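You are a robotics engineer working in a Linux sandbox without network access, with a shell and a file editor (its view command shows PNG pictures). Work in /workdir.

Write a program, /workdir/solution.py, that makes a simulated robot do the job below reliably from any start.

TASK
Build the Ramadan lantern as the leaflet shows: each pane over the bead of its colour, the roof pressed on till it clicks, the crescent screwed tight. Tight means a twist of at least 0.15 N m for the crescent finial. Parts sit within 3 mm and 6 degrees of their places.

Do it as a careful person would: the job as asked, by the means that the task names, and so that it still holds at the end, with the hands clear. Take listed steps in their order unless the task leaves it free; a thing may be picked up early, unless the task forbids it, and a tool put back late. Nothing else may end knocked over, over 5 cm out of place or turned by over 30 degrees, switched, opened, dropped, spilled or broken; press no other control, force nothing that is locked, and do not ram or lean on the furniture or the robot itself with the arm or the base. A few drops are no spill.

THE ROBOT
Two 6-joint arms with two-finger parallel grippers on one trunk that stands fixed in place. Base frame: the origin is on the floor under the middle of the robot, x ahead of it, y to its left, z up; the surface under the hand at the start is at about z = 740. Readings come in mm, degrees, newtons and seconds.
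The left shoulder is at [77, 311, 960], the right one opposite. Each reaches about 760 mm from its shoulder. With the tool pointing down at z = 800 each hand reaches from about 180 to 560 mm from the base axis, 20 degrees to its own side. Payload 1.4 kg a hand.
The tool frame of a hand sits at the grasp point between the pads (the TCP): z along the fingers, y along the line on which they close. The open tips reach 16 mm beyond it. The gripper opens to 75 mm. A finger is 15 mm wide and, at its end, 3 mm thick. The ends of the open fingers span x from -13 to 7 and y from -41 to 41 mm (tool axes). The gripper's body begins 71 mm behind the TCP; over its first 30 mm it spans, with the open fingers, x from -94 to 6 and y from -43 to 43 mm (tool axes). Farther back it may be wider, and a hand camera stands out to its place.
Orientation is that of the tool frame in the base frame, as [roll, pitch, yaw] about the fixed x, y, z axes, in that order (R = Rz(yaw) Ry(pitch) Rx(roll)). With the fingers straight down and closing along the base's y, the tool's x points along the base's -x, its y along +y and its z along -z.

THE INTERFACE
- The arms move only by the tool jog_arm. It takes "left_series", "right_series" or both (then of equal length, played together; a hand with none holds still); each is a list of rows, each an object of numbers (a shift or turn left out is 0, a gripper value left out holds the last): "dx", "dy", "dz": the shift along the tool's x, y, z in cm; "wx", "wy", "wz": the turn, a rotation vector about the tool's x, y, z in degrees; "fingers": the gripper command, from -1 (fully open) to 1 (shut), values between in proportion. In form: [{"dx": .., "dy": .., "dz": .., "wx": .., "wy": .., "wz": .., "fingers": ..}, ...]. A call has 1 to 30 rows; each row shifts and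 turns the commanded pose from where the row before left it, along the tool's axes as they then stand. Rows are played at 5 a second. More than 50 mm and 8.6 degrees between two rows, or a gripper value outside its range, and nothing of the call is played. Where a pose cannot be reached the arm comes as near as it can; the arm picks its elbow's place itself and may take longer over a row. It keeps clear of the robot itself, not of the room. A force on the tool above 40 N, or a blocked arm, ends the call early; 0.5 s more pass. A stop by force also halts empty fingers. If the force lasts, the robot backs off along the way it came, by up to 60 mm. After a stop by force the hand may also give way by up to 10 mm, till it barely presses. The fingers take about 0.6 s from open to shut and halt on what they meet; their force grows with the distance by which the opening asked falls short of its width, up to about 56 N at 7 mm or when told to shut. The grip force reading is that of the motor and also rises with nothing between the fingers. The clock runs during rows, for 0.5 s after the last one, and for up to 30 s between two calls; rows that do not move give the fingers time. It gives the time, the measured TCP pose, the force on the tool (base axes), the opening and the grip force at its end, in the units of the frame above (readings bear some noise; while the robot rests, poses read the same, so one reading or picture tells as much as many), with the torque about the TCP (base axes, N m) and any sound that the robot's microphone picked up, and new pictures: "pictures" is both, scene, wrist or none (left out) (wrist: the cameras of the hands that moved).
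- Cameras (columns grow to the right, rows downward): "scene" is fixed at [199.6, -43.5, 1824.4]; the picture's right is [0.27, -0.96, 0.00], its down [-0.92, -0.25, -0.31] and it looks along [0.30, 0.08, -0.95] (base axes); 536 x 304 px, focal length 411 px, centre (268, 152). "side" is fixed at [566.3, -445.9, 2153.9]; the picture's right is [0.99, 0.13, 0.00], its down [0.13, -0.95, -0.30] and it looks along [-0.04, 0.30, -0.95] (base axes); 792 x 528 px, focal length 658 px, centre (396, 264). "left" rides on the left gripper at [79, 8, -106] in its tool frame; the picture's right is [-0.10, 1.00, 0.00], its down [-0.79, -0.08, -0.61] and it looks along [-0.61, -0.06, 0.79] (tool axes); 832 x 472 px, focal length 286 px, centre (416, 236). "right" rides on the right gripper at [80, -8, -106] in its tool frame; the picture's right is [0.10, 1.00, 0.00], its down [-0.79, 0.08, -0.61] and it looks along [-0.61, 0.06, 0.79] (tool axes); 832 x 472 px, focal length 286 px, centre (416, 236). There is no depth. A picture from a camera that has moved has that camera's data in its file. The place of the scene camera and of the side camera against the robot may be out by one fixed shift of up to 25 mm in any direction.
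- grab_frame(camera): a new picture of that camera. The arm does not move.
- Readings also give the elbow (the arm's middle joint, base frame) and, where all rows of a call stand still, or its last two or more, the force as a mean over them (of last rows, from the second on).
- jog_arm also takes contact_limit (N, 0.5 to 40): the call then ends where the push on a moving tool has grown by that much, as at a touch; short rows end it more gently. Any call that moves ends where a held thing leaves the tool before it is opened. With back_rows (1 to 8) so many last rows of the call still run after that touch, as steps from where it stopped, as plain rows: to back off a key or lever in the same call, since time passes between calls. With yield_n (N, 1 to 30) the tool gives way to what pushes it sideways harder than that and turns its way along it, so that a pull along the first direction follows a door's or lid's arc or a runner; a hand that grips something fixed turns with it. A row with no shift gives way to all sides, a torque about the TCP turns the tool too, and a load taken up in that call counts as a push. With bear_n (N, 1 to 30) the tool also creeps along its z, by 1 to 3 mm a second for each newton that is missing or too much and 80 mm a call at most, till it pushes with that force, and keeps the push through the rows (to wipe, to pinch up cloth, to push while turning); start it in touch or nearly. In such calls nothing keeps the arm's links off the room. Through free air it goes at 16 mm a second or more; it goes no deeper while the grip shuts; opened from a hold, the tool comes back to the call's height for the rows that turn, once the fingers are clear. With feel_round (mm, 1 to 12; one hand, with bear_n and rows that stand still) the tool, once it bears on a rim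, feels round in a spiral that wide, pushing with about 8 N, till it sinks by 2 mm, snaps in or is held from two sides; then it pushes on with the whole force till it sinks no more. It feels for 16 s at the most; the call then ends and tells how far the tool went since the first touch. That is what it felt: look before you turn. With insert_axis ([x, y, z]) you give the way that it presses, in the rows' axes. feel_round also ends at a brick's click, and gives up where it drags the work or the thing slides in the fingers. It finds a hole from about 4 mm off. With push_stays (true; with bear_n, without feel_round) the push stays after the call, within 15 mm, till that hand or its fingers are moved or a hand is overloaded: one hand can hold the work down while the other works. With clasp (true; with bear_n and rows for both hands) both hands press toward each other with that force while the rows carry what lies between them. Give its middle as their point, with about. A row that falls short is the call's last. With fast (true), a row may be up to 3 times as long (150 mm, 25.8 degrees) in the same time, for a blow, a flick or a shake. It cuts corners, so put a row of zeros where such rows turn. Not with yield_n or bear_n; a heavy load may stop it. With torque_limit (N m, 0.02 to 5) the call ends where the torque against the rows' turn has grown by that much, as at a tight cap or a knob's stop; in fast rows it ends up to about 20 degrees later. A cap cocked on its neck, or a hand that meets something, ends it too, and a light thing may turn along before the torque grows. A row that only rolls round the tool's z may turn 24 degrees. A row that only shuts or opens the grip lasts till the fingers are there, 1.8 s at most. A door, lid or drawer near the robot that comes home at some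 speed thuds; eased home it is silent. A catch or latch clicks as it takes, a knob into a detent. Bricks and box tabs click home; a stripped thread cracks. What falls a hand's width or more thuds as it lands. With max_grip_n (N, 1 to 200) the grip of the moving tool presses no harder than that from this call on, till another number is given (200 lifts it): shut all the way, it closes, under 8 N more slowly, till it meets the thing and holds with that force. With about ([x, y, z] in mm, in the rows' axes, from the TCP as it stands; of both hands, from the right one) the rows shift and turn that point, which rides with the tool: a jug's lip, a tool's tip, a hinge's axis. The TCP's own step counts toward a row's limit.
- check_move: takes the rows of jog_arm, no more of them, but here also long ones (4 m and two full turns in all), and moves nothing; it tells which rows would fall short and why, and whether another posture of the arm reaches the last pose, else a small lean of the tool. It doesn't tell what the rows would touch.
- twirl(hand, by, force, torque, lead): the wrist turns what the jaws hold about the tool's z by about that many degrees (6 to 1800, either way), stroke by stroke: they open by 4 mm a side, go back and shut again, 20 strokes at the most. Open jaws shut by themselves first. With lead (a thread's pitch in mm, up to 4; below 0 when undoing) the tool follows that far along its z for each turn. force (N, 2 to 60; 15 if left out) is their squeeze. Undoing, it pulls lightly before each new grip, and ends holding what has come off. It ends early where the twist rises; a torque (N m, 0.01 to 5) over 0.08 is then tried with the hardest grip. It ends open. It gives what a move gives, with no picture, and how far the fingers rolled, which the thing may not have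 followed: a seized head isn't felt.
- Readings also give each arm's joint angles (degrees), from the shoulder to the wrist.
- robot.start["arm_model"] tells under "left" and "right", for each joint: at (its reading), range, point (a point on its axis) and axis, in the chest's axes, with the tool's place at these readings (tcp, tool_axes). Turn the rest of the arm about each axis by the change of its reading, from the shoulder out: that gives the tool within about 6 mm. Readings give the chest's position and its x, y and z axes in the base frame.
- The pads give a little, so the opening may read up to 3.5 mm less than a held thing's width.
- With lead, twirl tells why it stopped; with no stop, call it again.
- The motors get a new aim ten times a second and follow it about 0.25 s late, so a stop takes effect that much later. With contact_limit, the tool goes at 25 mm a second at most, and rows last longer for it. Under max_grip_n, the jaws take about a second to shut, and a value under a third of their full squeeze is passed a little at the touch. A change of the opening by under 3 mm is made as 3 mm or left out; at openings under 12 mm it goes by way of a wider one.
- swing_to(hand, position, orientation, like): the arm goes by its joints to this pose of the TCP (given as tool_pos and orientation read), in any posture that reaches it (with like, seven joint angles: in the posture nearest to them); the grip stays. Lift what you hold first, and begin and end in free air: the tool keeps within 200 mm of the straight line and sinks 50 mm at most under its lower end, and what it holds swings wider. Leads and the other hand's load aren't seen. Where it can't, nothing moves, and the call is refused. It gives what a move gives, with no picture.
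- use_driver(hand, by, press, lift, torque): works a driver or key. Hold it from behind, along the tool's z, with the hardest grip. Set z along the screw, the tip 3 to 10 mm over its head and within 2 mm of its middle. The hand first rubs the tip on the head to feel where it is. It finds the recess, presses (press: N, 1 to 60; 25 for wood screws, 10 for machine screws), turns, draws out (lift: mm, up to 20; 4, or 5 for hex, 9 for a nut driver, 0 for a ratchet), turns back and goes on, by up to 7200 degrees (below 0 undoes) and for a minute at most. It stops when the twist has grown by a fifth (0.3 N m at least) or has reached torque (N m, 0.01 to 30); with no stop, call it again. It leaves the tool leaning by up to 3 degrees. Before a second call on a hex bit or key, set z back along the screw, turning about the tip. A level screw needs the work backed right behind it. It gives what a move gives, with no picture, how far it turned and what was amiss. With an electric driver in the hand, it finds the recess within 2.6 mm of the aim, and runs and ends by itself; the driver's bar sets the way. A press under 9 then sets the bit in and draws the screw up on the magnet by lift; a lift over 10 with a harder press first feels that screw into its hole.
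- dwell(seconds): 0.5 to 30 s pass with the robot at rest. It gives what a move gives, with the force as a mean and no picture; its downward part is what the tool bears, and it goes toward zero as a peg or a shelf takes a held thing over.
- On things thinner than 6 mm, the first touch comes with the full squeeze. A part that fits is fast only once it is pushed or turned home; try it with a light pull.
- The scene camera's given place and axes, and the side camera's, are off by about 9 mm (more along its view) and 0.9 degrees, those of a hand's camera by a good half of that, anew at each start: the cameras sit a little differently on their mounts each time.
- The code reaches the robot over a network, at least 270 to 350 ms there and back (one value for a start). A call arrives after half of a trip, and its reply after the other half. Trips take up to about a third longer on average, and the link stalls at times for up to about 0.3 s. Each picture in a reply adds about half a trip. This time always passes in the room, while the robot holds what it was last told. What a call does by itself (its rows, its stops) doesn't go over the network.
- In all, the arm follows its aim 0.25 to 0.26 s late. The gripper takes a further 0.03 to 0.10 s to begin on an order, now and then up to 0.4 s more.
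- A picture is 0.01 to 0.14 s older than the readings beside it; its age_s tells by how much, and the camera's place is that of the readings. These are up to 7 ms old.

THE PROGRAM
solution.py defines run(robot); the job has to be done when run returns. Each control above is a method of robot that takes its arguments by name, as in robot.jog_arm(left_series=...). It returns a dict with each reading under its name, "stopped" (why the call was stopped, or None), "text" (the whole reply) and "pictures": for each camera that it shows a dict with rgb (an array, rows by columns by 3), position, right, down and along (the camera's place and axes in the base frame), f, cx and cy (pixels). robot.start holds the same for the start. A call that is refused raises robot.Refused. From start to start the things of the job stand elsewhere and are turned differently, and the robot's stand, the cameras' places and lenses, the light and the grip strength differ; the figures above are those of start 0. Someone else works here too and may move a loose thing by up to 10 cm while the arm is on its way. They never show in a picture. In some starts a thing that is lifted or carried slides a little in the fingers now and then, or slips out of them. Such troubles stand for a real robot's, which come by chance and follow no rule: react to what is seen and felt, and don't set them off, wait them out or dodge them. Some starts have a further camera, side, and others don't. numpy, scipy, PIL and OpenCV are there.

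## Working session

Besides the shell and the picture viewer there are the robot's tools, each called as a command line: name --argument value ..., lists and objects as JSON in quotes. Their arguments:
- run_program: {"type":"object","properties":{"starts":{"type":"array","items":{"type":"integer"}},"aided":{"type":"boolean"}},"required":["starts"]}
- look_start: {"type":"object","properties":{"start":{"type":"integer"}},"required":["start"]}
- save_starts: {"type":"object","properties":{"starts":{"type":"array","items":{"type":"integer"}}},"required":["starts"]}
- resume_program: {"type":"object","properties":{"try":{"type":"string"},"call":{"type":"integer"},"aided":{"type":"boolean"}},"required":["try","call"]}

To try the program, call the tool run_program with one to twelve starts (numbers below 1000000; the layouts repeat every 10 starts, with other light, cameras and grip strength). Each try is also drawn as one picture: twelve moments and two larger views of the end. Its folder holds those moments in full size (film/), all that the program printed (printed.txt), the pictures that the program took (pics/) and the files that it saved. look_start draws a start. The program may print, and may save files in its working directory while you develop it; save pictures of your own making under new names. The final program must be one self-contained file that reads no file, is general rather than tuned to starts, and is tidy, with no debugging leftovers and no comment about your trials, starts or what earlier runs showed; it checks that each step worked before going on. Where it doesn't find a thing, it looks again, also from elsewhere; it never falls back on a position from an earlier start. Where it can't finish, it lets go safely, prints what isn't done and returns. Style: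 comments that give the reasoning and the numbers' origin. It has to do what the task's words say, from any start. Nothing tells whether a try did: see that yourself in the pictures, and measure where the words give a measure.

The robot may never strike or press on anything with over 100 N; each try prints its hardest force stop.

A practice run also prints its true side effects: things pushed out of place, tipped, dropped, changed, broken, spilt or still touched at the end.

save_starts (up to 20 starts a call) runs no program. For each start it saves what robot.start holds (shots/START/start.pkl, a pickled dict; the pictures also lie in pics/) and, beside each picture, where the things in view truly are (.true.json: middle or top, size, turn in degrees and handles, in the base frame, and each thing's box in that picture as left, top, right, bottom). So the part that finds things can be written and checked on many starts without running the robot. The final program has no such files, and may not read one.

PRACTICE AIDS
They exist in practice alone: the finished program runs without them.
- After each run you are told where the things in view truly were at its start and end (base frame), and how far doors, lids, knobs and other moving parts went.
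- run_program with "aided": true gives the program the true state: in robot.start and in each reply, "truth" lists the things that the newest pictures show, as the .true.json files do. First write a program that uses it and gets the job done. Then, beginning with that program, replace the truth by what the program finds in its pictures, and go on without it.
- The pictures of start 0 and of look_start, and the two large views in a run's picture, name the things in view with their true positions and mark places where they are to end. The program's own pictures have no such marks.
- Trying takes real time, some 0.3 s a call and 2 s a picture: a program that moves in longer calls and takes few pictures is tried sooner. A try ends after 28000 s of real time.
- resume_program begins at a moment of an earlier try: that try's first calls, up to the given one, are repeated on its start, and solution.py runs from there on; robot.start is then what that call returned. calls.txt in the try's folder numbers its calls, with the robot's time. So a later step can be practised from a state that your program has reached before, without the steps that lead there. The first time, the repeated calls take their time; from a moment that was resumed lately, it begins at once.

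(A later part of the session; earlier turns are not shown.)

run_program --starts '[110,114]' --aided true

```text
start 110: the program ran to its end; ended at 493 s after 201 calls; force stops 0; side effects: none; picture: runs/024_start110/film.png
truly, at the start (base frame, mm): lantern frame middle [550.0, 26.0, 804.0], turned -114.0 degrees; tall wax candle middle [460.0, 317.0, 795.0], turned -82.0 degrees; red pane middle [524.0, 326.0, 803.0], turned -82.0 degrees; green pane middle [513.0, 402.0, 803.0], turned -82.0 degrees; blue pane middle [535.0, 251.0, 803.0], turned -82.0 degrees; red pane middle [585.0, 412.0, 803.0], turned -82.0 degrees; green pane middle [607.0, 262.0, 803.0], turned -82.0 degrees; blue pane middle [596.0, 337.0, 803.0], turned -82.0 degrees; copper dome middle [562.0, -397.0, 773.0], turned 117.0 degrees; lantern roof middle [512.0, -251.0, 808.0], turned -111.0 degrees; crescent finial middle [427.0, -448.0, 749.0], turned 22.0 degrees; roof board middle [493.0, -281.0, 746.0], turned -77.0 degrees; pane board middle [529.0, 327.0, 756.0], turned -82.0 degrees
truly, at the end (base frame, mm): lantern frame middle [317.0, -58.0, 804.0], turned -176.0 degrees; tall wax candle middle [317.0, -58.0, 807.0], turned -147.0 degrees; red pane middle [313.0, -7.0, 815.0], turned -176.0 degrees; green pane middle [513.0, 402.0, 803.0], turned -82.0 degrees; blue pane middle [535.0, 251.0, 803.0], turned -82.0 degrees; red pane middle [321.0, -110.0, 815.0], turned -175.0 degrees; green pane middle [330.0, 379.0, 742.0], turned -64.0 degrees; blue pane middle [597.0, 337.0, 803.0], turned -82.0 degrees; copper dome middle [562.0, -397.0, 773.0], turned 117.0 degrees; lantern roof middle [512.0, -251.0, 808.0], turned -111.0 degrees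; crescent finial middle [427.0, -448.0, 749.0], turned 22.0 degrees; roof board middle [493.0, -281.0, 746.0], turned -77.0 degrees; pane board middle [529.0, 327.0, 756.0], turned -82.0 degrees
Stopped: it was not found. Not done: green pane, green pane, blue pane, blue pane, roof, dome, crescent, screwing.

start 114: the program ran to its end; ended at 1001 s after 520 calls; force stops 0; side effects: none; picture: runs/024_start114/film.png
truly, at the start (base frame, mm): lantern frame middle [516.0, -16.0, 804.0], turned 88.0 degrees; tall wax candle middle [412.0, 324.0, 795.0], turned -85.0 degrees; red pane middle [477.0, 330.0, 803.0], turned -85.0 degrees; green pane middle [470.0, 406.0, 803.0], turned -85.0 degrees; blue pane middle [483.0, 254.0, 803.0], turned -85.0 degrees; red pane middle [543.0, 412.0, 803.0], turned -85.0 degrees; green pane middle [556.0, 261.0, 803.0], turned -85.0 degrees; blue pane middle [549.0, 336.0, 803.0], turned -85.0 degrees; copper dome middle [518.0, -421.0, 773.0], turned -132.0 degrees; lantern roof middle [396.0, -270.0, 808.0], turned -59.0 degrees; crescent finial middle [384.0, -438.0, 749.0], turned -109.0 degrees; pane board middle [482.0, 331.0, 756.0], turned -85.0 degrees; roof board middle [485.0, -300.0, 746.0], turned -90.0 degrees
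truly, at the end (base frame, mm): lantern frame middle [308.0, -22.0, 804.0], turned 25.0 degrees; tall wax candle middle [308.0, -22.0, 807.0], turned -164.0 degrees; red pane middle [286.0, 24.0, 815.0], turned -155.0 degrees; green pane middle [360.0, -26.0, 815.0], turned -95.0 degrees; blue pane middle [338.0, 20.0, 815.0], turned 146.0 degrees; red pane middle [331.0, -69.0, 815.0], turned -155.0 degrees; green pane middle [257.0, -19.0, 815.0], turned -94.0 degrees; blue pane middle [279.0, -66.0, 815.0], turned 146.0 degrees; copper dome middle [308.0, -22.0, 937.0], turned -68.0 degrees; lantern roof middle [308.0, -22.0, 916.0], turned 26.0 degrees; crescent finial middle [384.0, -438.0, 749.0], turned -109.0 degrees; roof board middle [485.0, -300.0, 746.0], turned -90.0 degrees; pane board middle [482.0, 331.0, 756.0], turned -85.0 degrees
roof: the lantern has been moved; trying again
roof: the lantern has been moved; trying again
roof: the lantern has been moved; trying again
finial: it lies out of reach; trying again
finial: it lies out of reach; trying again
finial: it lies out of reach; trying again
finial: it lies out of reach; trying again
finial: it lies out of reach; trying again
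finial: it lies out of reach; trying again
finial: it lies out of reach; trying again
finial: it lies out of reach; trying again
Stopped: it could not be put in its place. Not done: crescent, screwing.
```

```bash
cd /workdir/dev && wc -l src/* && cat src/a_geometry.py src/b_shapes.py
```

```text
  114 src/a_geometry.py
  233 src/b_shapes.py
  206 src/c_vision.py
  288 src/d_arm.py
  638 src/e_job.py
 1479 total
"""Builds the Ramadan lantern in the leaflet's order: candle, panes, roof, dome, crescent.

The arms are soft and their readings are some degrees off, while the fits are a millimetre or two.
So every part is measured by fitting its edges to a wrist picture, both where it lies and again in
the fingers, and is then moved against the lantern as that same picture shows it.

Lengths are in mm, angles in degrees, forces in N. A pose is a 4 x 4 matrix in the base frame.
"""
import contextlib
import copy
import itertools
import math
from collections import namedtuple
from dataclasses import dataclass

import cv2
import numpy as np
from scipy.optimize import least_squares
from scipy.spatial import ConvexHull

TABLE = 740.0  # the top's height, from the task
UP, ZERO = np.array([0.0, 0.0, 1.0]), np.zeros(3)


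class Failed(Exception):
    """A try did not work; another one may."""


class Lost(Exception):
    """A step cannot be done."""


# ---------------------------------------------------------------- geometry

def norm(v):
    return float(np.linalg.norm(v))


def unit(v):
    return np.asarray(v, float) / norm(v)


def clamp(cosine):
    return min(1.0, max(-1.0, cosine))


def shift(*p):
    T = np.eye(4)
    T[:len(p), 3] = p
    return T


def turn(*rotation_vector):
    T = np.eye(4)
    T[:3, :3] = cv2.Rodrigues(np.radians(np.array(rotation_vector, float)))[0]
    return T


def rx(a):
    return turn(a, 0, 0)


def ry(a):
    return turn(0, a, 0)


def rz(a):
    return turn(0, 0, a)


def axes(x, y, z, origin):
    T = np.eye(4)
    T[:3] = np.transpose([x, y, z, origin])
    return T


def inverse(T):
    return axes(*T[:3, :3], -T[:3, :3].T @ T[:3, 3])


def apply(T, points):
    return np.asarray(points, float) @ T[:3, :3].T + T[:3, 3]


def step(x):
    """The pose for a shift and a rotation vector; the inverse of amounts()."""
    return shift(*x[:3]) @ turn(*x[3:])


def amounts(T):
    return np.r_[T[:3, 3], np.degrees(cv2.Rodrigues(T[:3, :3].copy())[0].ravel())]


def heading(v):
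    return math.degrees(math.atan2(v[1], v[0]))


def angle(a, b):
    return math.degrees(math.acos(clamp(unit(a) @ unit(b))))


def wrap(a, period=360):
    return (a + period / 2) % period - period / 2


def swing(a, b):
    """The least turn that takes direction a to direction b."""
    across = np.cross(a, b)
    return turn(*across * angle(a, b) / max(norm(across), 1e-9))


def about(point, T):
    """The turn T made about a point."""
    return shift(*point) @ T @ shift(*-np.asarray(point))


# ---------------------------------------------------------------- shapes

GLASS = ('red', 'green', 'blue')  # in the leaflet's order
PAINTS = (*GLASS, 'brass', 'copper', 'wax')


class Shape:
    """A rigid thing: points along its edges, spots of known colour, and the convex solids that can hide them."""

    def __init__(self, name, height):
        self.name = name
        self.middle = np.array([0, 0, height / 2])
        self.marks = np.zeros((0, 5, 3))
        self.limbs = np.zeros((0, 7))  # radius, height, slope and tone of a turned surface
        self.spots = np.zeros((0, 4))  # a point on the surface and its place in PAINTS
        self.solids = []

    def mark(self, point, direction, facing=(ZERO, ZERO), tone=ZERO):
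        """An edge point. It shows only from the side of both facing normals.

        tone, where it is known, is how the colour changes across the edge toward its right-hand side.
        """
        self.marks = np.r_[self.marks, [[point, unit(direction), tone, *facing]]]

    def line(self, a, b, count, T=np.eye(4)):
        a, b = apply(T, [a, b])
        for f in (np.arange(count) + 0.5) / count:
            self.mark(a + f * (b - a), b - a)

    def circle(self, radius, z, count, T=np.eye(4)):
        for a in np.arange(count) * 360 / count:
            self.mark(apply(T @ rz(a), [radius, 0, z]), (T @ rz(a))[:3, 1])

    def plate_edge(self, point, outward, half, tone=ZERO):
        """A point on the outline of a plate in the x-z plane: its near corner, or the far one where the wall shows."""
        for face in (np.array([0, 1.0, 0]), np.array([0, -1.0, 0])):
            for wall in (1, -1):
                self.mark(point - wall * half * face, np.cross(outward, face), (face, wall * outward), tone)

    def paint(self, name, points, around=1):
        """Spots of one colour, repeated so many times round the axis."""
        for a in np.arange(around) * 360 / around:
            self.spots = np.r_[self.spots, np.c_[apply(rz(a), points), [PAINTS.index(name)] * len(points)]]

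    def solid(self, corners, T=np.eye(4)):
        planes = ConvexHull(apply(T, corners)).equations
        self.solids.append(planes[np.unique(planes.round(3), axis=0, return_index=True)[1]])

    def box(self, xs, ys, zs):
        self.solid([(x, y, z) for x in xs for y in ys for z in zs])

    def turned(self, profile, count, tone=ZERO):
        """A convex body of revolution from (radius, height) pairs; its outline depends on the eye."""
        for a, b in zip(np.array(profile, float), np.array(profile[1:], float)):
            along = [[*(a + f * (b - a)), *unit(b - a), *tone] for f in (np.arange(count) + 0.5) / count]
            self.limbs = np.r_[self.limbs, along]
        self.solid([apply(rz(a), [r, 0, z]) for a in range(0, 360, 20) for r, z in profile])

    def joined(self, other, T, edges):
        """This shape with another one fixed to it at T; a turned surface has to stand on the axis."""
        s = copy.copy(self)
        s.solids = self.solids + [planes @ inverse(T) for planes in other.solids]
        s.spots = np.r_[self.spots, np.c_[apply(T, other.spots[:, :3]), other.spots[:, 3]]]
        if edges:
            marks = other.marks.copy()
            marks[:, 0], marks[:, [1, 3, 4]] = apply(T, marks[:, 0]), marks[:, [1, 3, 4]] @ T[:3, :3].T
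            s.marks, s.limbs = np.r_[s.marks, marks], np.r_[s.limbs, other.limbs + [0, T[2, 3], 0, 0, 0, 0, 0]]
        return s

    def gaps(self, points):
        """About how far each point lies outside the solids."""
        return np.min([(points @ planes[:, :3].T + planes[:, 3]).max(1) for planes in self.solids], axis=0)

    def edges(self, eye):
        """Point, direction and tone of each edge point that faces an eye given in the thing's own axes."""
        facing = np.einsum('nkj,nj->nk', self.marks[:, 3:], eye - self.marks[:, 0]).min(1) >= 0
        found = [self.marks[facing, :3]]
        r, z, dr, dz = self.limbs.T[:4]
        grazing = (r + dr / dz * (eye[2] - z)) / max(norm(eye[:2]), 1e-6)
        r, z, dr, dz, tone, grazing = (v[abs(grazing) < 1] for v in (r, z, dr, dz, self.limbs[:, 4:], grazing))
        for side in (1, -1):
            a = math.atan2(eye[1], eye[0]) + side * np.arccos(grazing)
            c, s = np.cos(a), np.sin(a)
            found.append(np.c_[r * c, r * s, z, dr * c, dr * s, dz, -side * tone].reshape(-1, 3, 3))
        return np.concatenate(found)

    def hides(self, eye, points, grow):
        """Which points lie behind the solids, these being grown by so much."""
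        hidden = np.zeros(len(points), bool)
        for planes in self.solids:
            rate = (points - eye) @ planes[:, :3].T + 1e-9
            cross = (grow - planes[:, :3] @ eye - planes[:, 3]) / rate
            enter = np.where(rate < 0, cross, 0).max(1)
            hidden |= enter < np.minimum(np.where(rate > 0, cross, 1).min(1), 1)
        return hidden


# All sizes below were measured on the parts. Each part's origin is the middle of its underside.
# The six faces of the frame and of the roof look along y, turned by multiples of 60 degrees.
HEX = math.tan(math.pi / 6)  # half a side for each mm of apothem
FLOOR, POST_TOP, PANE_APOTHEM = 24.0, 128.0, 52.0
PANE_HEIGHT, CANDLE_HEIGHT, DOME_HEIGHT = 102.0, 86.0, 42.0
ROOF_STEP, STUD_TIP = 61.3, 112.0
# Heights in the lantern. The crescent's nut drops 8 onto the stud and is then screwed down by 6.
ROOF_SEAT, DOME_SEAT, FINIAL_START, FINIAL_SEAT, NUT_GRIP = 120.0, 176.0, 224.0, 218.0, 237.0
# Changes of colour in View.tones (brightness, redness, yellowness): onto brass, onto wax, and from brass onto glass.
BRASS_TONE, WAX_TONE = unit([0, 0.25, 1]), unit([1, 0, -0.5])
GLASS_TONES = {'red': unit([0, 1, -0.3]), 'green': unit([0, -1, -0.2]), 'blue': unit([0, -0.1, -1])}


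def frame_shape():
    s = Shape('frame', POST_TOP)
    s.solid([apply(rz(60 * k), [a * HEX, a, z]) for k in range(6) for a, z in ((75, 0), (75, 6), (60, FLOOR))])
    for k in range(6):
        face = rz(60 * k)
        for a, z, count in ((75, 0, 14), (75, 6, 14), (60, FLOOR, 10)):
            s.line([-a * HEX, a, z], [a * HEX, a, z], count, face)
        s.line([75 * HEX, 75, 6], [60 * HEX, 60, FLOOR], 4, face)
        s.line([57 * HEX, 57, FLOOR], [57 * HEX, 57, POST_TOP], 14, face)
        for side in (1, -1):
            # A post holds a pane between two lips, whose tops slope inward to lead it in.
            for back, groove in ((57, 54.5), (47, 49.5)):
                lip = ((back, FLOOR), (back, POST_TOP), (0.8 * back + 0.2 * groove, POST_TOP),
                       (groove, POST_TOP - 6), (groove, FLOOR))
                s.solid([(side * x, a, z) for a, z in lip for x in (21, a * HEX)], face)
                s.line([side * 21, back, FLOOR], [side * 21, back, POST_TOP], 14, face)
                s.line([side * 21, back, POST_TOP], [side * back * HEX, back, POST_TOP], 4, face)
            s.solid([(side * x, a, z) for a in (49.5, 54.5) for x, z in
                     ((26.5, FLOOR), (26.5, POST_TOP - 6), (a * HEX, FLOOR), (a * HEX, POST_TOP))], face)
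    s.turned([(14.3, FLOOR), (14.3, 46)], 4)
    for radius, z in ((14.3, FLOOR), (14.3, 46), (12.4, 46)):
        s.circle(radius, z, 16)
    s.paint('brass', [(-22, 68, 15), (22, 68, 15), (0, 32, FLOOR), (25, 57, 60), (-25, 57, 100)], 6)
    return s


def bead(colour):
    """The bead on the frame's slope under the first face."""
    s = Shape(colour + ' bead', 0)
    s.paint(colour, [(x, 74 + y, 19 - y) for x in (-2, 2) for y in (-1.5, 1.5)])
    return s


def roof_shape():
    s = Shape('roof', STUD_TIP)
    s.solid([apply(rz(60 * k), [a * HEX, a, z]) for k in range(6) for a, z in ((61, 0), (61, 10.7), (23.2, 38.7))])
    for k in range(6):
        face = rz(60 * k)
        for z in (0, 10.7):
            s.line([-61 * HEX, 61, z], [61 * HEX, 61, z], 16, face)
        s.line([61 * HEX, 61, 0], [61 * HEX, 61, 10.7], 2, face)
        s.line([61 * HEX, 61, 10.7], [23.2 * HEX, 23.2, 38.7], 12, face)
        for a, z, row in ((50.7, 18.5, (-14, 0, 14)), (41.8, 25.1, (-7, 7)), (33.8, 31.1, (0,))):
            for x in row:
                s.circle(1.7, 0, 4, face @ shift(x, a, z) @ rx(-36.5))
    for radius, low, high in ((23.1, 38.7, 56), (19, 56, ROOF_STEP)):
        s.turned([(radius, low), (radius, high)], 4)
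        s.circle(radius, high, 24)
    s.turned([(2.4, ROOF_STEP), (2.4, STUD_TIP - 1)], 14)
    s.paint('brass', [(-22, 56, 15), (22, 56, 15), (0, 28, 36), (0, 23.1, 48)], 6)
    return s


def dome_shape():
    s = Shape('dome', DOME_HEIGHT)
    s.turned([(23.8, 0), (26.9, 5), (27.7, 13), (28, 20.4), (24.2, 28), (17.6, 35), (8.8, DOME_HEIGHT)], 4)
    for radius, z, count in ((23.8, 0, 36), (28, 20.4, 40), (3.5, DOME_HEIGHT, 14)):
        s.circle(radius, z, count)
    s.paint('copper', [(27.7, 0, 12), (24.2, 0, 28), (14, 0, 38)], 10)
    return s


def finial_shape():
    s = Shape('finial', 54)
    s.turned([(12.2, 0), (12.2, 15)], 8)
    s.turned([(12.2, 15), (6.7, 20)], 3)
    s.turned([(6.7, 20), (2.9, 25)], 3)
    s.circle(12.2, 0, 28)
    s.circle(12.2, 15, 28)
    # The crescent is a plate in the x-z plane, bounded by an outer and an inner arc.
    for radius, z, reach, outward in ((16, 39.6, 130, 1), (12.15, 44.3, 100, -1)):
        for a in np.radians(np.linspace(-reach, reach, 22)):
            ray = np.array([math.sin(a), 0, -math.cos(a)])
            s.plate_edge(radius * ray + z * UP, outward * ray, 1.6)
    s.paint('brass', [(12.2, 0, 4), (12.2, 0, 11), (8, 0, 19)], 6)
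    s.paint('brass', [(0, 0, 28), (6, 0, 29), (11, 0, 33)], 2)
    return s


def pane_shape(colour, hidden=0.0):
    """A pane in its 3 mm brass rim; hidden is how much of its foot a rack covers."""
    s = Shape(colour + ' pane', PANE_HEIGHT)
    borders = [(np.array([x, 0, z]), unit([x, 0, 0])) for x in (-26, 26) for z in np.linspace(hidden + 6, 96, 18)]
    for z, outward in ((PANE_HEIGHT, UP), (0, -UP))[:1 if hidden else 2]:
        borders += [(np.array([x, 0, z]), outward) for x in np.linspace(-20, 20, 14)]
    for point, outward in borders:
        s.plate_edge(point, outward, 2, BRASS_TONE)
        for face in (np.array([0, 1.0, 0]), np.array([0, -1.0, 0])):
            s.mark(point - 3 * outward + 1.7 * face, np.cross(outward, face), (face, ZERO), GLASS_TONES[colour])
    s.box((-26, 26), (-1.7, 1.7), (0, PANE_HEIGHT))
    s.paint(colour, [(x, 1.7, z) for x in (-17, 0, 17) for z in np.linspace(hidden + 10, 93, 5)], 2)
    return s


def candle_shape(hidden=0.0):
    s = Shape('candle', CANDLE_HEIGHT)
    s.turned([(10, hidden), (10, CANDLE_HEIGHT - 2)], 24, WAX_TONE)
    s.circle(10, CANDLE_HEIGHT - 2, 28)
    s.paint('wax', [(10, 0, z) for z in np.linspace(hidden + 8, 78, 5)], 6)
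    if not hidden:
        s.circle(10, 0, 24)
    return s


def hand_shape(width):
    """The fingers' outlines as the hand's own camera sees them, and what of the hand blocks its view."""
    s = Shape('hand', 0)
    outline = ((-37.3, 0, -30), (-7.6, 0, 14.2), (5.6, 0, 15), (5.6, 2.7, 15), (8.1, 5.9, -14.8), (9.8, 18.7, -50))
    for side in (1, -1):
        finger = np.diag([1.0, side, 1, 1]) @ shift(0, width / 2)
        for a, b, count in zip(outline, outline[1:], (14, 4, 2, 10, 12)):
            s.line(a, b, count, finger)
        s.solid([*outline, (-7.6, 2.7, 14.2), (-64, 0, -70), (11, 0, -70), (11, 22, -70)], finger)
    s.box((-94, 12), (-60, 60), (-170, -64))
    return s


FRAME, ROOF, DOME, FINIAL = frame_shape(), roof_shape(), dome_shape(), finial_shape()
CANDLE, HELD_UP_CANDLE = candle_shape(), candle_shape(20)
PANES = {colour: pane_shape(colour) for colour in GLASS}
RACKED_PANES = {colour: pane_shape(colour, 20) for colour in GLASS}
```

```bash
cd /workdir/dev && cat src/c_vision.py
```

```text
# ---------------------------------------------------------------- vision

# score: the share of the expected edges that are there, 0 to 1; count: how many edge points were in view;
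# info: the inverse covariance of the pose, for steps in the thing's own axes.
Fit = namedtuple('Fit', 'pose score count info')
NO_FIT = Fit(None, 0.0, 0, None)
FAR_EDGE = 690  # beyond this x the arms take nothing, and the leaflet's drawings and the groceries begin


def best_fit(fits):
    return max(fits, key=lambda fit: fit.score, default=NO_FIT)


class View:
    """One wrist picture, with the camera's pose and the things known to stand in the way."""

    def __init__(self, picture, camera):
        self.rgb = picture['rgb']
        self.f = picture['f']
        self.centre = np.array([picture['cx'], picture['cy']]) - 0.5
        self.camera = camera
        self.blockers = []  # (shape, pose)
        self.maps = {}
        # Logarithms make an edge as strong in shadow as in light; the offset keeps dark grain down.
        # Brass on wood differs more in hue than in brightness, so two colour channels join in.
        r, g, b = np.moveaxis(np.log(cv2.GaussianBlur(self.rgb.astype(np.float32), (0, 0), 0.6) + 18), 2, 0)
        self.tones = np.dstack([(r + g + b) / 3, 1.4 * (r - g), 1.2 * ((r + g) / 2 - b)])
        # Ratios of the channels hardly change with the light. The bounds lie midway between the materials;
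        # wood, at up to 0.5 in redness and 0.45 of its yellowness, falls between brass and copper.
        r, g, b = np.moveaxis(np.log(cv2.GaussianBlur(self.rgb.astype(np.float32), (0, 0), 1.0) + 4), 2, 0)
        red, yellow = r - g, (r + g) / 2 - b
        self.paints = np.array([(red > 0.6) & (red > 0.75 * yellow), red < -0.33, yellow < -0.35,
                                (yellow > 0.85) & (red > -0.1) & (red < 0.37 * yellow),
                                (red > 0.57) & (red > 0.42 * yellow) & (red < 0.75 * yellow),
                                (abs(red - 0.08) < 0.15) & (abs(yellow - 0.25) < 0.35) & (g > 3.7)])

    def pixels(self, local):
        return local[..., :2] / local[..., 2:] * self.f + self.centre

    def shows(self, points, others=()):
        """Which base-frame points are in the picture with nothing known in front of them."""
        local = apply(inverse(self.camera), points)
        u = self.pixels(local)
        shown = (local[:, 2] > 15) & (u > 2).all(1) & (u < np.array(self.rgb.shape[1::-1]) - 3).all(1)
        for shape, T in (*self.blockers, *others):
            back = inverse(T)
            shown[shown] = ~shape.hides(apply(back, self.camera[:3, 3]), apply(back, points[shown]), 1.0)
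        return shown

    def edges(self, shape, T, others=(), solid=True):
        """The visible edge points of a shape at pose T: own coordinates, pixels, pixel normals and tones."""
        seen = inverse(self.camera) @ T
        eye = inverse(seen)[:3, 3]
        marks = shape.edges(eye)
        marks = marks[self.shows(apply(T, marks[:, 0]), others)]
        if solid:
            marks = marks[~shape.hides(eye, marks[:, 0], -0.25)]
        return (marks[:, 0], *self.project(seen, marks), marks[:, 2])

    def project(self, seen, marks):
        u = self.pixels(apply(seen, marks[:, 0]))
        run = self.pixels(apply(seen, marks[:, 0] + 0.1 * marks[:, 1])) - u
        return u, np.c_[-run[:, 1], run[:, 0]] / (np.linalg.norm(run, axis=1)[:, None] + 1e-9)

    def colours(self, shape, T, others=()):
        """For each spot of a shape that is in view: whether the picture has its colour there."""
        spots = shape.spots[self.shows(apply(T, shape.spots[:, :3]), others)]
        seen = inverse(self.camera) @ T
        spots = spots[~shape.hides(inverse(seen)[:3, 3], spots[:, :3], -0.25)]
        column, row = np.rint(self.pixels(apply(seen, spots[:, :3]))).astype(int).T
        return self.paints[spots[:, 3].astype(int), row, column]

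    def share(self, shape, T, others=()):
        matches = self.colours(shape, T, others)
        return matches.sum() / max(len(matches), 4)

    def clutter(self, spot, radius):
        """The share of a patch of the table that is hidden or differs in hue from the rest of it."""
        points = np.array([apply(shift(*spot) @ rz(a), [r, 0, 0]) for r in np.linspace(8, radius, 6) for a in range(0, 360, 15)])
        shown = self.shows(points)
        if shown.mean() < 0.5:
            return 1.0
        column, row = np.rint(self.pixels(apply(inverse(self.camera), points[shown]))).astype(int).T
        hues = self.tones[row, column, 1:]
        return float((np.linalg.norm(hues - np.median(hues, axis=0), axis=1) > 0.3).mean() + 0.1 * (1 - shown.mean()))

    def peaks(self, u, normals, tones, reach):
        """The four strongest edges along each normal: offsets in pixels and strengths from 0 to 1."""
        offsets = np.arange(-reach - 1, reach + 1.01, 0.5)
        across = u[:, None] + offsets[:, None] * normals[:, None]
        profile = 0
        for along in (-1.5, 0, 1.5):
            at = (across + along * normals[:, None, ::-1] * [1, -1]).astype(np.float32)
            profile = profile + cv2.remap(self.tones, at, None, cv2.INTER_CUBIC, borderMode=cv2.BORDER_REPLICATE) / 3
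        change = profile[:, 2:] - profile[:, :-2]
        slope = np.where(tones.any(1)[:, None], np.einsum('nkj,nj->nk', change, tones), np.linalg.norm(change, axis=2))
        before, here, after = slope[:, :-2], slope[:, 1:-1], slope[:, 2:]
        tops = np.where((here > before) & (here >= after) & (here > 0), here, 0)
        best = np.argsort(-tops, 1)[:, :4]
        tops, before, here, after = (np.take_along_axis(v, best, 1) for v in (tops, before, here, after))
        between = 0.25 * (before - after) / np.minimum(before - 2 * here + after, -1e-6)
        return offsets[2:-2][best] + between, tops ** 2 / (tops ** 2 + 0.07 ** 2)  # grain stays under 0.07

    def fit(self, shape, guess, spread=4.0, doubt=(10, 10, 10, 4, 4, 4), others=(), solid=True):
        """Pulls a shape onto the picture's edges, first from spread pixels away, then from ever nearer.

        doubt is how far the guess may be out, as a step in the thing's own axes.
        """
        T, prior = guess, np.diag(1 / np.array(doubt, float) ** 2)
        for sigma in np.geomspace(spread, 0.9, 2 + int(2.2 * math.log(spread))):
            points, u, normals, tones = self.edges(shape, T, others, solid)
            if len(points) < 12:
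                return NO_FIT
            offsets, strengths = self.peaks(u, normals, tones, max(3, round(2.5 * sigma)))
            for _ in range(4):
                seen = inverse(self.camera) @ T
                local = apply(seen, points)
                gaps = offsets - ((self.pixels(local) - u) * normals).sum(1)[:, None]
                pull = strengths * np.exp(-0.5 * (gaps / sigma) ** 2)
                total = pull.sum(1)
                error, weight = (pull * gaps).sum(1) / (total + 1e-9), total / (total + 0.2)
                rate = np.c_[normals, -(normals * local[:, :2]).sum(1) / local[:, 2]]
                rate = rate * (self.f / local[:, 2:]) @ seen[:3, :3]
                # Neighbouring points err together, so each counts for a quarter.
                jacobian = np.c_[rate, np.radians(np.cross(points, rate))] / (2 * sigma)
                info = jacobian.T @ (jacobian * weight[:, None])
                drive = jacobian.T @ (weight * error) / (2 * sigma) - prior @ amounts(inverse(guess) @ T)
                T = T @ step(np.linalg.solve(info + prior, drive))
        return Fit(T, float(np.minimum(pull.max(1) / 0.8, 1).mean()), len(points), info)

    def refit(self, shape, guess, doubt, others=(), good=0.8, tries=12):
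        """Fits from the guess and, unless that is good, from poses scattered within the doubt about its middle."""
        best, dice = self.fit(shape, guess, 4, doubt, others), np.random.default_rng(0)
        for _ in range(tries):
            if best.score > good:
                break
            start = guess @ about(shape.middle, step(dice.normal(0, 0.6, 6) * doubt))
            best = best_fit([best, self.fit(shape, start, 8, doubt, others)])
        return best

    def edge_map(self, tone):
        """For 16 directions and at half size: how much more a pixel lies near such an edge than its surroundings."""
        if tone not in self.maps:
            smooth = cv2.GaussianBlur(self.tones, (0, 0), 0.8)
            gx, gy = (cv2.Sobel(smooth, cv2.CV_32F, *order) / 8 for order in ((1, 0), (0, 1)))
            maps = []
            for a in np.arange(16) * math.pi / 8:
                across, along = gx * math.cos(a) + gy * math.sin(a), gy * math.cos(a) - gx * math.sin(a)
                if any(tone):
                    slope = across @ np.float32(tone) - abs(along @ np.float32(tone))
                else:
                    slope = np.linalg.norm(across, axis=2) - np.linalg.norm(along, axis=2)
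                slope = np.maximum(slope, 0) ** 2
                near = cv2.dilate(slope / (slope + 0.05 ** 2), np.ones((3, 3)))[::2, ::2]
                near = cv2.GaussianBlur(near, (0, 0), 0.8) - 0.8 * cv2.blur(near, (15, 15))
                maps.append(np.pad(near[1:-1, 1:-1], 1))
            self.maps[tone] = np.array(maps)
        return self.maps[tone]

    def search(self, shape, stances, around, radius, keep=8):
        """Likely poses of a shape: each stance (a pose with its middle over the origin) is slid over the table.

        Its outline is worked out once for each 60 mm square that has its colour, then only shifted in the picture.
        """
        back, found = inverse(self.camera), []
        slides = np.mgrid[-30:30:2.5, -30:30:2.5].reshape(2, -1).T
        squares = 60.0 * np.arange(-round(radius / 60), round(radius / 60) + 1)
        paint = np.pad(self.paints[int(shape.spots[0, 3]), 2:-2, 2:-2], 2)[::2, ::2]

        def gather(maps, layers, u, moves):
            at = np.rint(u / 2).astype(np.int32)
            column, row = (np.clip(at[:, k, None] + moves[:, k], 0, maps.shape[-1 - k] - 1) for k in (0, 1))
            return maps.ravel()[(layers * maps.shape[-2] + row) * maps.shape[-1] + column].sum(0)

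        for x, y in ((around[0] + x, around[1] + y) for x in squares for y in squares if math.hypot(x, y) < radius + 42):
            middle = apply(shift(x, y) @ stances[0], shape.middle)
            local = apply(back, middle + np.c_[slides, np.zeros(len(slides))])
            if local[:, 2].min() < 40:
                continue
            moves = np.rint((self.pixels(local) - self.pixels(apply(back, middle))) / 2).astype(np.int32)
            free = None
            for stance in stances:
                seen = back @ shift(x, y) @ stance
                eye, spots = inverse(seen)[:3, 3], shape.spots[shape.spots[:, 3] == shape.spots[0, 3], :3]
                spots = spots[~shape.hides(eye, spots, -0.25)]
                painted = gather(paint, 0, self.pixels(apply(seen, spots)), moves) / max(len(spots), 4)
                if painted.max() < 0.35:
                    continue
                if free is None:
                    free = self.shows(apply(self.camera, local)) & (apply(self.camera, local)[:, 0] < FAR_EDGE)
                if not free.any():
                    break
                marks = shape.edges(eye)
                marks = marks[::1 + len(marks) // 200]
                marks = marks[~shape.hides(eye, marks[:, 0], -0.25)]
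                u, normals = self.project(seen, marks)
                bins = np.rint(np.arctan2(normals[:, 1], normals[:, 0]) * 8 / math.pi).astype(np.int32)[:, None] % 16
                total = 0
                for tone in set(map(tuple, marks[:, 2])):
                    some = (marks[:, 2] == tone).all(1)
                    total = total + gather(self.edge_map(tone), bins[some], u[some], moves)
                total = free * (total / max(len(marks), 30) + 0.1) * np.minimum(painted, 0.7)
                found.append((total.max(), shift(*slides[total.argmax()] + (x, y)) @ stance))
        return [T for _, T in sorted(found, key=lambda entry: -entry[0])[:keep]]
```

```bash
cd /workdir/dev && cat src/d_arm.py
```

```text
# ---------------------------------------------------------------- one arm

# Link sizes from robot.start["arm_model"]: the shoulder stands 20 off the first axis, the forearm is
# bent by 13.76 degrees, and the TCP lies 44.5 beside the last axis.
SHOULDER_OUT, UPPER_ARM, FOREARM, FOREARM_BEND, WRIST, HAND, TCP_ASIDE = 20, 264, 252.2, 13.76, 74, 166.1, 44.5
JOINT_MIDDLES, JOINT_SPANS = np.array([0, 30, 0, 0, 0, 0]), np.array([120, 88, 165, 88, 88, 118])
# Friction leaves each joint about this far behind its command (degrees, command less reading at rest).
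FRICTION = np.array([0.22, 0.52, 0.46, 0.33, 0.28, 0.26])
STIFFNESS = np.array([80, 80, 80, 10, 10, 10])  # N m per radian, from the force and the lag when pressing
OPEN = 75.0
# The corners of the gripper's body, from the task, and of the camera's housing.
BULK = np.array([*itertools.product((-94, -44, 6), (-43, 0, 43), (-71, -101)),
                 *apply(shift(80, 0, -106) @ ry(-37.6), list(itertools.product((-24, 24), (-32, 0, 32), (-30, 4))))])


def fingers(width):
    """Points on both fingers: first the eight corners of their tips, then some along their slanting edges."""
    outline = ((6, 0, 16), (-8, 0, 16), (6, 3, 16), (-8, 3, 16), (-22, 4, -8), (8, 6, -15), (-37, 8, -30), (10, 19, -50))
    return np.array([(x, side * (y + width / 2), z) for x, y, z in outline for side in (1, -1)])


class Arm:
    """Moves one hand by its true pose.

    Joints here are heading, shoulder, elbow, wrist pitch, wrist yaw and roll, with the same signs for both arms.
    """

    def __init__(self, robot, side):
        self.robot, self.side = robot, side
        self.left = 1 if side == 'left' else -1
        self.base = np.array([60.6, 300.0 * self.left, 960.0])
        right, along = unit([-0.0975 * self.left, 0.995, 0]), unit([-0.609, -0.0597 * self.left, 0.791])
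        self.mount = axes(right, np.cross(along, right), along, [79.5, 8 * self.left, -106.5])
        self.errors = np.zeros(9)                   # see flex()
        self.lag = np.array([-FRICTION, FRICTION])  # command less reading after a turn backward, and forward
        self.sightings = []
        self.part = self.held = None                # what it holds, and that part's pose in the tool's axes
        self.heard = ''
        self.read(robot.start)
        self.aim = self.reading

    # -- kinematics

    def pose_of(self, q):
        T = shift(*self.base) @ rz(q[0]) @ shift(SHOULDER_OUT) @ ry(q[1]) @ shift(0, 0, UPPER_ARM)
        T = T @ ry(q[2] - FOREARM_BEND) @ shift(0, 0, FOREARM) @ ry(q[3] + FOREARM_BEND) @ shift(0, 0, WRIST)
        return T @ rx(-q[4]) @ rz(q[5]) @ shift(TCP_ASIDE, 0, HAND)

    def joints_of(self, T):
        """The joints for a tool pose, and by how much the arm could stretch farther."""
        wrist = apply(T, [-TCP_ASIDE, 0, -HAND]) - self.base
        local = rz(-heading(wrist)) @ T
        yaw = math.degrees(math.asin(clamp(local[1, 2])))
        pitch = math.atan2(local[0, 2], local[2, 2]) % (2 * math.pi)
        out = math.hypot(*wrist[:2]) - SHOULDER_OUT - WRIST * math.sin(pitch)
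        up = wrist[2] - WRIST * math.cos(pitch)
        bend = math.acos(clamp((out ** 2 + up ** 2 - UPPER_ARM ** 2 - FOREARM ** 2) / (2 * UPPER_ARM * FOREARM)))
        lean = math.atan2(out, up) - math.atan2(FOREARM * math.sin(bend), UPPER_ARM + FOREARM * math.cos(bend))
        shoulder, elbow, pitch = math.degrees(lean), math.degrees(bend) + FOREARM_BEND, math.degrees(pitch)
        roll = heading((rx(yaw) @ ry(-pitch) @ local)[:, 0])
        q = np.array([heading(wrist), shoulder, elbow, pitch - shoulder - elbow, yaw, roll])
        return q, UPPER_ARM + FOREARM - math.hypot(out, up)

    def flex(self, q, errors):
        """True less read joints: an offset each, and a give that grows with gravity's lever."""
        upper, fore, hand = np.sin(np.radians([q[1], q[1] + q[2] - FOREARM_BEND, q[1] + q[2] + q[3]]))
        levers = np.array([0.6 * upper + 0.45 * fore + 0.15 * hand, 0.75 * fore + 0.25 * hand, hand])
        return errors[:6] + np.array([0, *errors[6:] * (levers - 0.6), 0, 0])

    def true_pose(self, q, errors=None):
        return self.pose_of(q + self.flex(q, self.errors if errors is None else errors))

    def joints_for(self, T):
        """What the joints read when the tool truly stands at T."""
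        q = self.joints_of(T)[0]
        return q - self.flex(q - self.flex(q, self.errors), self.errors)

    def room(self, T):
        """What is left at a true pose to the nearest limit: mm of stretch, degrees of a joint or mm to the stand.

        The stand's bound is where check_move begins to warn of the robot's body.
        """
        q, stretch = self.joints_of(T)
        x, _, z = apply(T, BULK).T
        return min(stretch - 4, (JOINT_SPANS - abs(q - self.flex(q, self.errors) - JOINT_MIDDLES)).min(),
                   (x + np.maximum(z - 900, 0)).min() - 150)

    def ease(self, T):
        """How well a pose suits the arm; below zero it is out of reach."""
        room = self.room(T)
        return room if room < 2 else min(room, 20) * (1 - abs(self.joints_of(T)[0][4:]).sum() / 500)

    def jacobian(self, point):
        """How a point given in the tool's axes moves, in mm for a degree of each joint."""
        return np.array([apply(self.true_pose(self.q + d), point) - apply(self.true_pose(self.q - d), point)
                         for d in np.eye(6) / 2]).T

    @property
    def tool(self):
        return self.true_pose(self.q)

    @property
    def command(self):
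        return self.joints_of(self.aim)[0]

    # -- talking to the robot

    def read(self, reply):
        roll, pitch, yaw = reply[self.side + '_orientation']
        self.reply = reply
        self.reading = shift(*reply[self.side + '_tool_pos']) @ rz(yaw) @ ry(pitch) @ rx(roll)
        self.q = self.joints_of(self.reading)[0]  # finer than the joint readings, which are rounded
        self.width = reply[self.side + '_width']
        self.heard += ' '.join(line for line in reply['text'].splitlines() if 'heard' in line)

    def regain_aim(self):
        """Rows are steps from the commanded pose, so where that is in doubt it is set anew to the measured one."""
        self.aim = self.reading
        if 'now the measured' not in self.reply['text']:
            with contextlib.suppress(self.robot.Refused):
                self.read(self.robot.swing_to(hand=self.side, position=self.reply[self.side + '_tool_pos'],
                                              orientation=self.reply[self.side + '_orientation']))

    def play(self, commands, width=None, **options):
        """Sends joint commands as rows, 30 to a call. Returns whether a limit given in the options ended them."""
        for first in range(0, len(commands), 30):
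            rows, aim = [], self.aim
            for pose in map(self.pose_of, commands[first:first + 30]):
                x = amounts(inverse(aim) @ pose) / [10, 10, 10, 1, 1, 1]
                rows.append(dict(zip(('dx', 'dy', 'dz', 'wx', 'wy', 'wz'), map(float, x))))
                aim = pose
            if width is not None:
                rows[0]['fingers'] = 1 - 2 * float(width) / OPEN
            sent = {name: value for name, value in options.items() if first + 30 >= len(commands) or name != 'pictures'}
            self.read(self.robot.jog_arm(**{self.side + '_series': rows}, **sent))
            self.aim = aim
            trouble = self.reply['stopped'] or ('out of reach' in self.reply['text'] and 'the arm fell short')
            if trouble:
                self.regain_aim()
                if 'amount asked' in trouble:
                    return True
                raise Failed(trouble)
            if self.part and self.width < self.part.width - 8:
                raise Failed('it slipped out of the fingers')
        return False

    def bridge(self, command, least=1):
        """Rows from the present command to this one; a row takes 50 mm and 8.6 degrees at most."""
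        x = amounts(inverse(self.aim) @ self.pose_of(command))
        return list(np.linspace(self.command, command, 1 + least + int(max(norm(x[:3]) / 40, norm(x[3:]) / 7)))[1:])

    def follow(self, path, pace=1.0, **options):
        """Runs through a fine list of joint readings, leading each joint by its lag."""
        path = np.array([self.q, *path])
        poses = [self.pose_of(q) for q in path]
        moves = np.array([amounts(inverse(a) @ b) for a, b in zip(poses, poses[1:])])
        # A row is filled to about three quarters; the rest is left for the lead.
        cost = np.maximum(np.linalg.norm(moves[:, :3], axis=1) / 34, np.linalg.norm(moves[:, 3:], axis=1) / 6.5)
        along = np.r_[0, np.cumsum(cost / pace + 1e-6)]
        # Slower rows at both ends keep the soft arm from swinging.
        speeds = np.r_[0.45, np.ones(max(0, math.ceil(along[-1] - 0.75))), 0.3]
        times = np.r_[0, np.cumsum(speeds)] / speeds.sum() * along[-1]
        rows = np.array([np.interp(times, along, joint) for joint in path.T]).T
        lead, commands, aim = np.clip(self.command - self.q, *self.lag), [], self.aim
        for before, after in zip(rows, rows[1:]):
            lead = np.where(abs(after - before) > 0.02, np.where(after > before, *self.lag[::-1]), lead)
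            commands += self.bridge(after + lead)
            self.aim = self.pose_of(commands[-1])
        self.aim = aim
        stopped = self.play(commands + commands[-1:] * ('pictures' in options), **options)
        if not stopped and pace > 0.35:  # slower moves may end in touch; the others tell how far gravity drags
            missed = np.where(np.ptp(path, axis=0) > 1.5, path[-1] - self.q, 0)
            self.lag += 0.3 * np.clip(missed, -0.6, 0.6)
        return stopped

    def go(self, *targets, **options):
        """Straight lines through true tool poses; the wrist turns by its joints, so it never winds up."""
        path, q = [], self.q
        for target in targets:
            if self.room(target) < -1:
                raise Failed('a pose is out of reach')
            start, end = self.true_pose(q)[:3, 3], self.joints_for(target)
            for f in np.linspace(0, 1, 13)[1:]:
                plain = q + f * (end - q)
                T = self.true_pose(plain)
                T[:3, 3] = start + f * (target[:3, 3] - start)
                path.append(self.joints_for(T) if self.room(T) > -1 else plain)
            q = end
        return self.follow(path, **options)

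    def hold(self, **options):
        self.play([self.command], **options)

    def nudge(self, point, offset):
        """Moves a point of the tool a few mm by the three big joints alone, as the wrist's float in their friction.

        The step counts from the readings, so against something firm it builds up little force.
        """
        rates = self.jacobian(point)[:, :3]
        move = np.r_[np.linalg.solve(rates.T @ rates + np.eye(3), rates.T @ offset), 0, 0, 0]
        turning, way = abs(move) > 0.05, (move > 0).astype(int)
        aim = self.q + move
        self.play(self.bridge(np.where(turning, aim + self.lag[way, range(6)], self.command), 2))
        self.lag[way, range(6)] += np.where(turning, 0.45 * np.clip(aim - self.q, -0.5, 0.5), 0)
        self.lag = self.lag.mean(0) + np.outer([-1, 1], np.clip((self.lag[1] - self.lag[0]) / 2, 0.08, 0.9))

    def settle(self, point, target, within=0.7):
        """Brings a point of the tool onto a target in free air; its height matters less."""
        for _ in range(6):
            error = target - apply(self.tool, point)
            error[2] -= np.clip(error[2], -1, 1)
            if norm(error) < within:
                return
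            self.nudge(point, error)

    def sink(self, point, target):
        """Lowers a point of the tool in steps, steering it over the target. Returns how far above that it ends."""
        lag, gaps = self.lag.copy(), []
        for _ in range(16):
            error = target - apply(self.tool, point)
            gaps.append(-error[2])
            if gaps[-1] < 0.8 or (len(gaps) > 3 and gaps[-4] - gaps[-1] < 1.2):
                break
            self.nudge(point, np.clip(error - 0.5 * UP, [-2, -2, -3], 2))
        self.lag = lag  # what was learnt in touch does not hold in free air
        return gaps[-1]

    def press(self, point, force):
        """Builds up a force at a point of the tool by commanding each joint as far ahead as its spring needs."""
        torque = np.degrees(self.jacobian(point)).T @ force / 1000
        self.play(self.bridge(self.q + self.lag.mean(0) + np.degrees(torque / STIFFNESS), 3))

    def let_go(self, width):
        self.part = self.held = None
        self.hold(width=width)

    def check_load(self):
        """Gives the fingers time to shut, and forgets a part that is no longer between them."""
        self.read(self.robot.dwell(seconds=1.5))
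        if self.width < self.part.width - 8:
            self.part = self.held = None

    def points(self):
        """Points all round the hand and its load, in the tool's axes."""
        load = apply(self.held, self.part.shape.marks[::4, 0]) if self.part else ZERO[None]
        return np.r_[BULK, fingers(OPEN), load]

    # -- the hand's camera

    def view(self):
        """The newest picture from where the hand stands, taking one if the last reply had none."""
        if self.side not in (self.reply.get('pictures') or {}):
            self.reply['pictures'] = self.robot.grab_frame(camera=self.side)['pictures']
        view = View(self.reply['pictures'][self.side], self.tool @ self.mount)
        view.blockers.append((hand_shape(self.width), self.tool))
        return view

    def find_camera(self):
        """The camera sits up to a centimetre off its given place; the fingers in its picture tell where."""
        view, hand = self.view(), hand_shape(self.width)
        view.blockers = []
        starts = [shift(x, y, z) for x in (-4, 4) for y in (-5, 0, 5) for z in (-5, 5)]
        fit = best_fit(view.fit(hand, self.tool @ s, 8, (6, 6, 6, 0.4, 0.4, 0.4), solid=False) for s in starts)
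        if fit.score > 0.7:
            self.mount = inverse(fit.pose) @ view.camera
        return fit.score > 0.7

    def calibrate(self, seen, info, group):
        """Refits the joints' errors with one more sighting of the frame, which stands level on the table.

        seen is its pose against the camera; sightings of one group show it at the same place.
        """
        noise = np.linalg.inv(info + 1e-6 * np.eye(6)) + np.diag([1, 1, 1, 0.06, 0.06, 0.06])
        self.sightings.append((self.q, self.mount @ seen, np.linalg.cholesky(np.linalg.inv(noise)).T, group))
        places = {g: self.true_pose(q) @ T for q, T, _, g in self.sightings}

        def misfit(x):
            out = [x[:9] / [0.5, 2, 2, 2.5, 2.5, 2.5, 1.5, 1.5, 1.5]]  # the task gives 2 to 6 degrees in all
            for q, T, weight, g in self.sightings:
                dx, dy, yaw = x[9:].reshape(-1, 3)[list(places).index(g)]
                level = shift(places[g][0, 3] + dx, places[g][1, 3] + dy, TABLE) @ rz(heading(places[g][:, 0]) + yaw)
                out.append(weight @ amounts(inverse(level) @ self.true_pose(q, x[:9]) @ T))
            return np.concatenate(out)

        self.errors = least_squares(misfit, np.r_[self.errors, np.zeros(3 * len(places))], loss='soft_l1',
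                                    f_scale=2, ftol=1e-3).x[:9]
```

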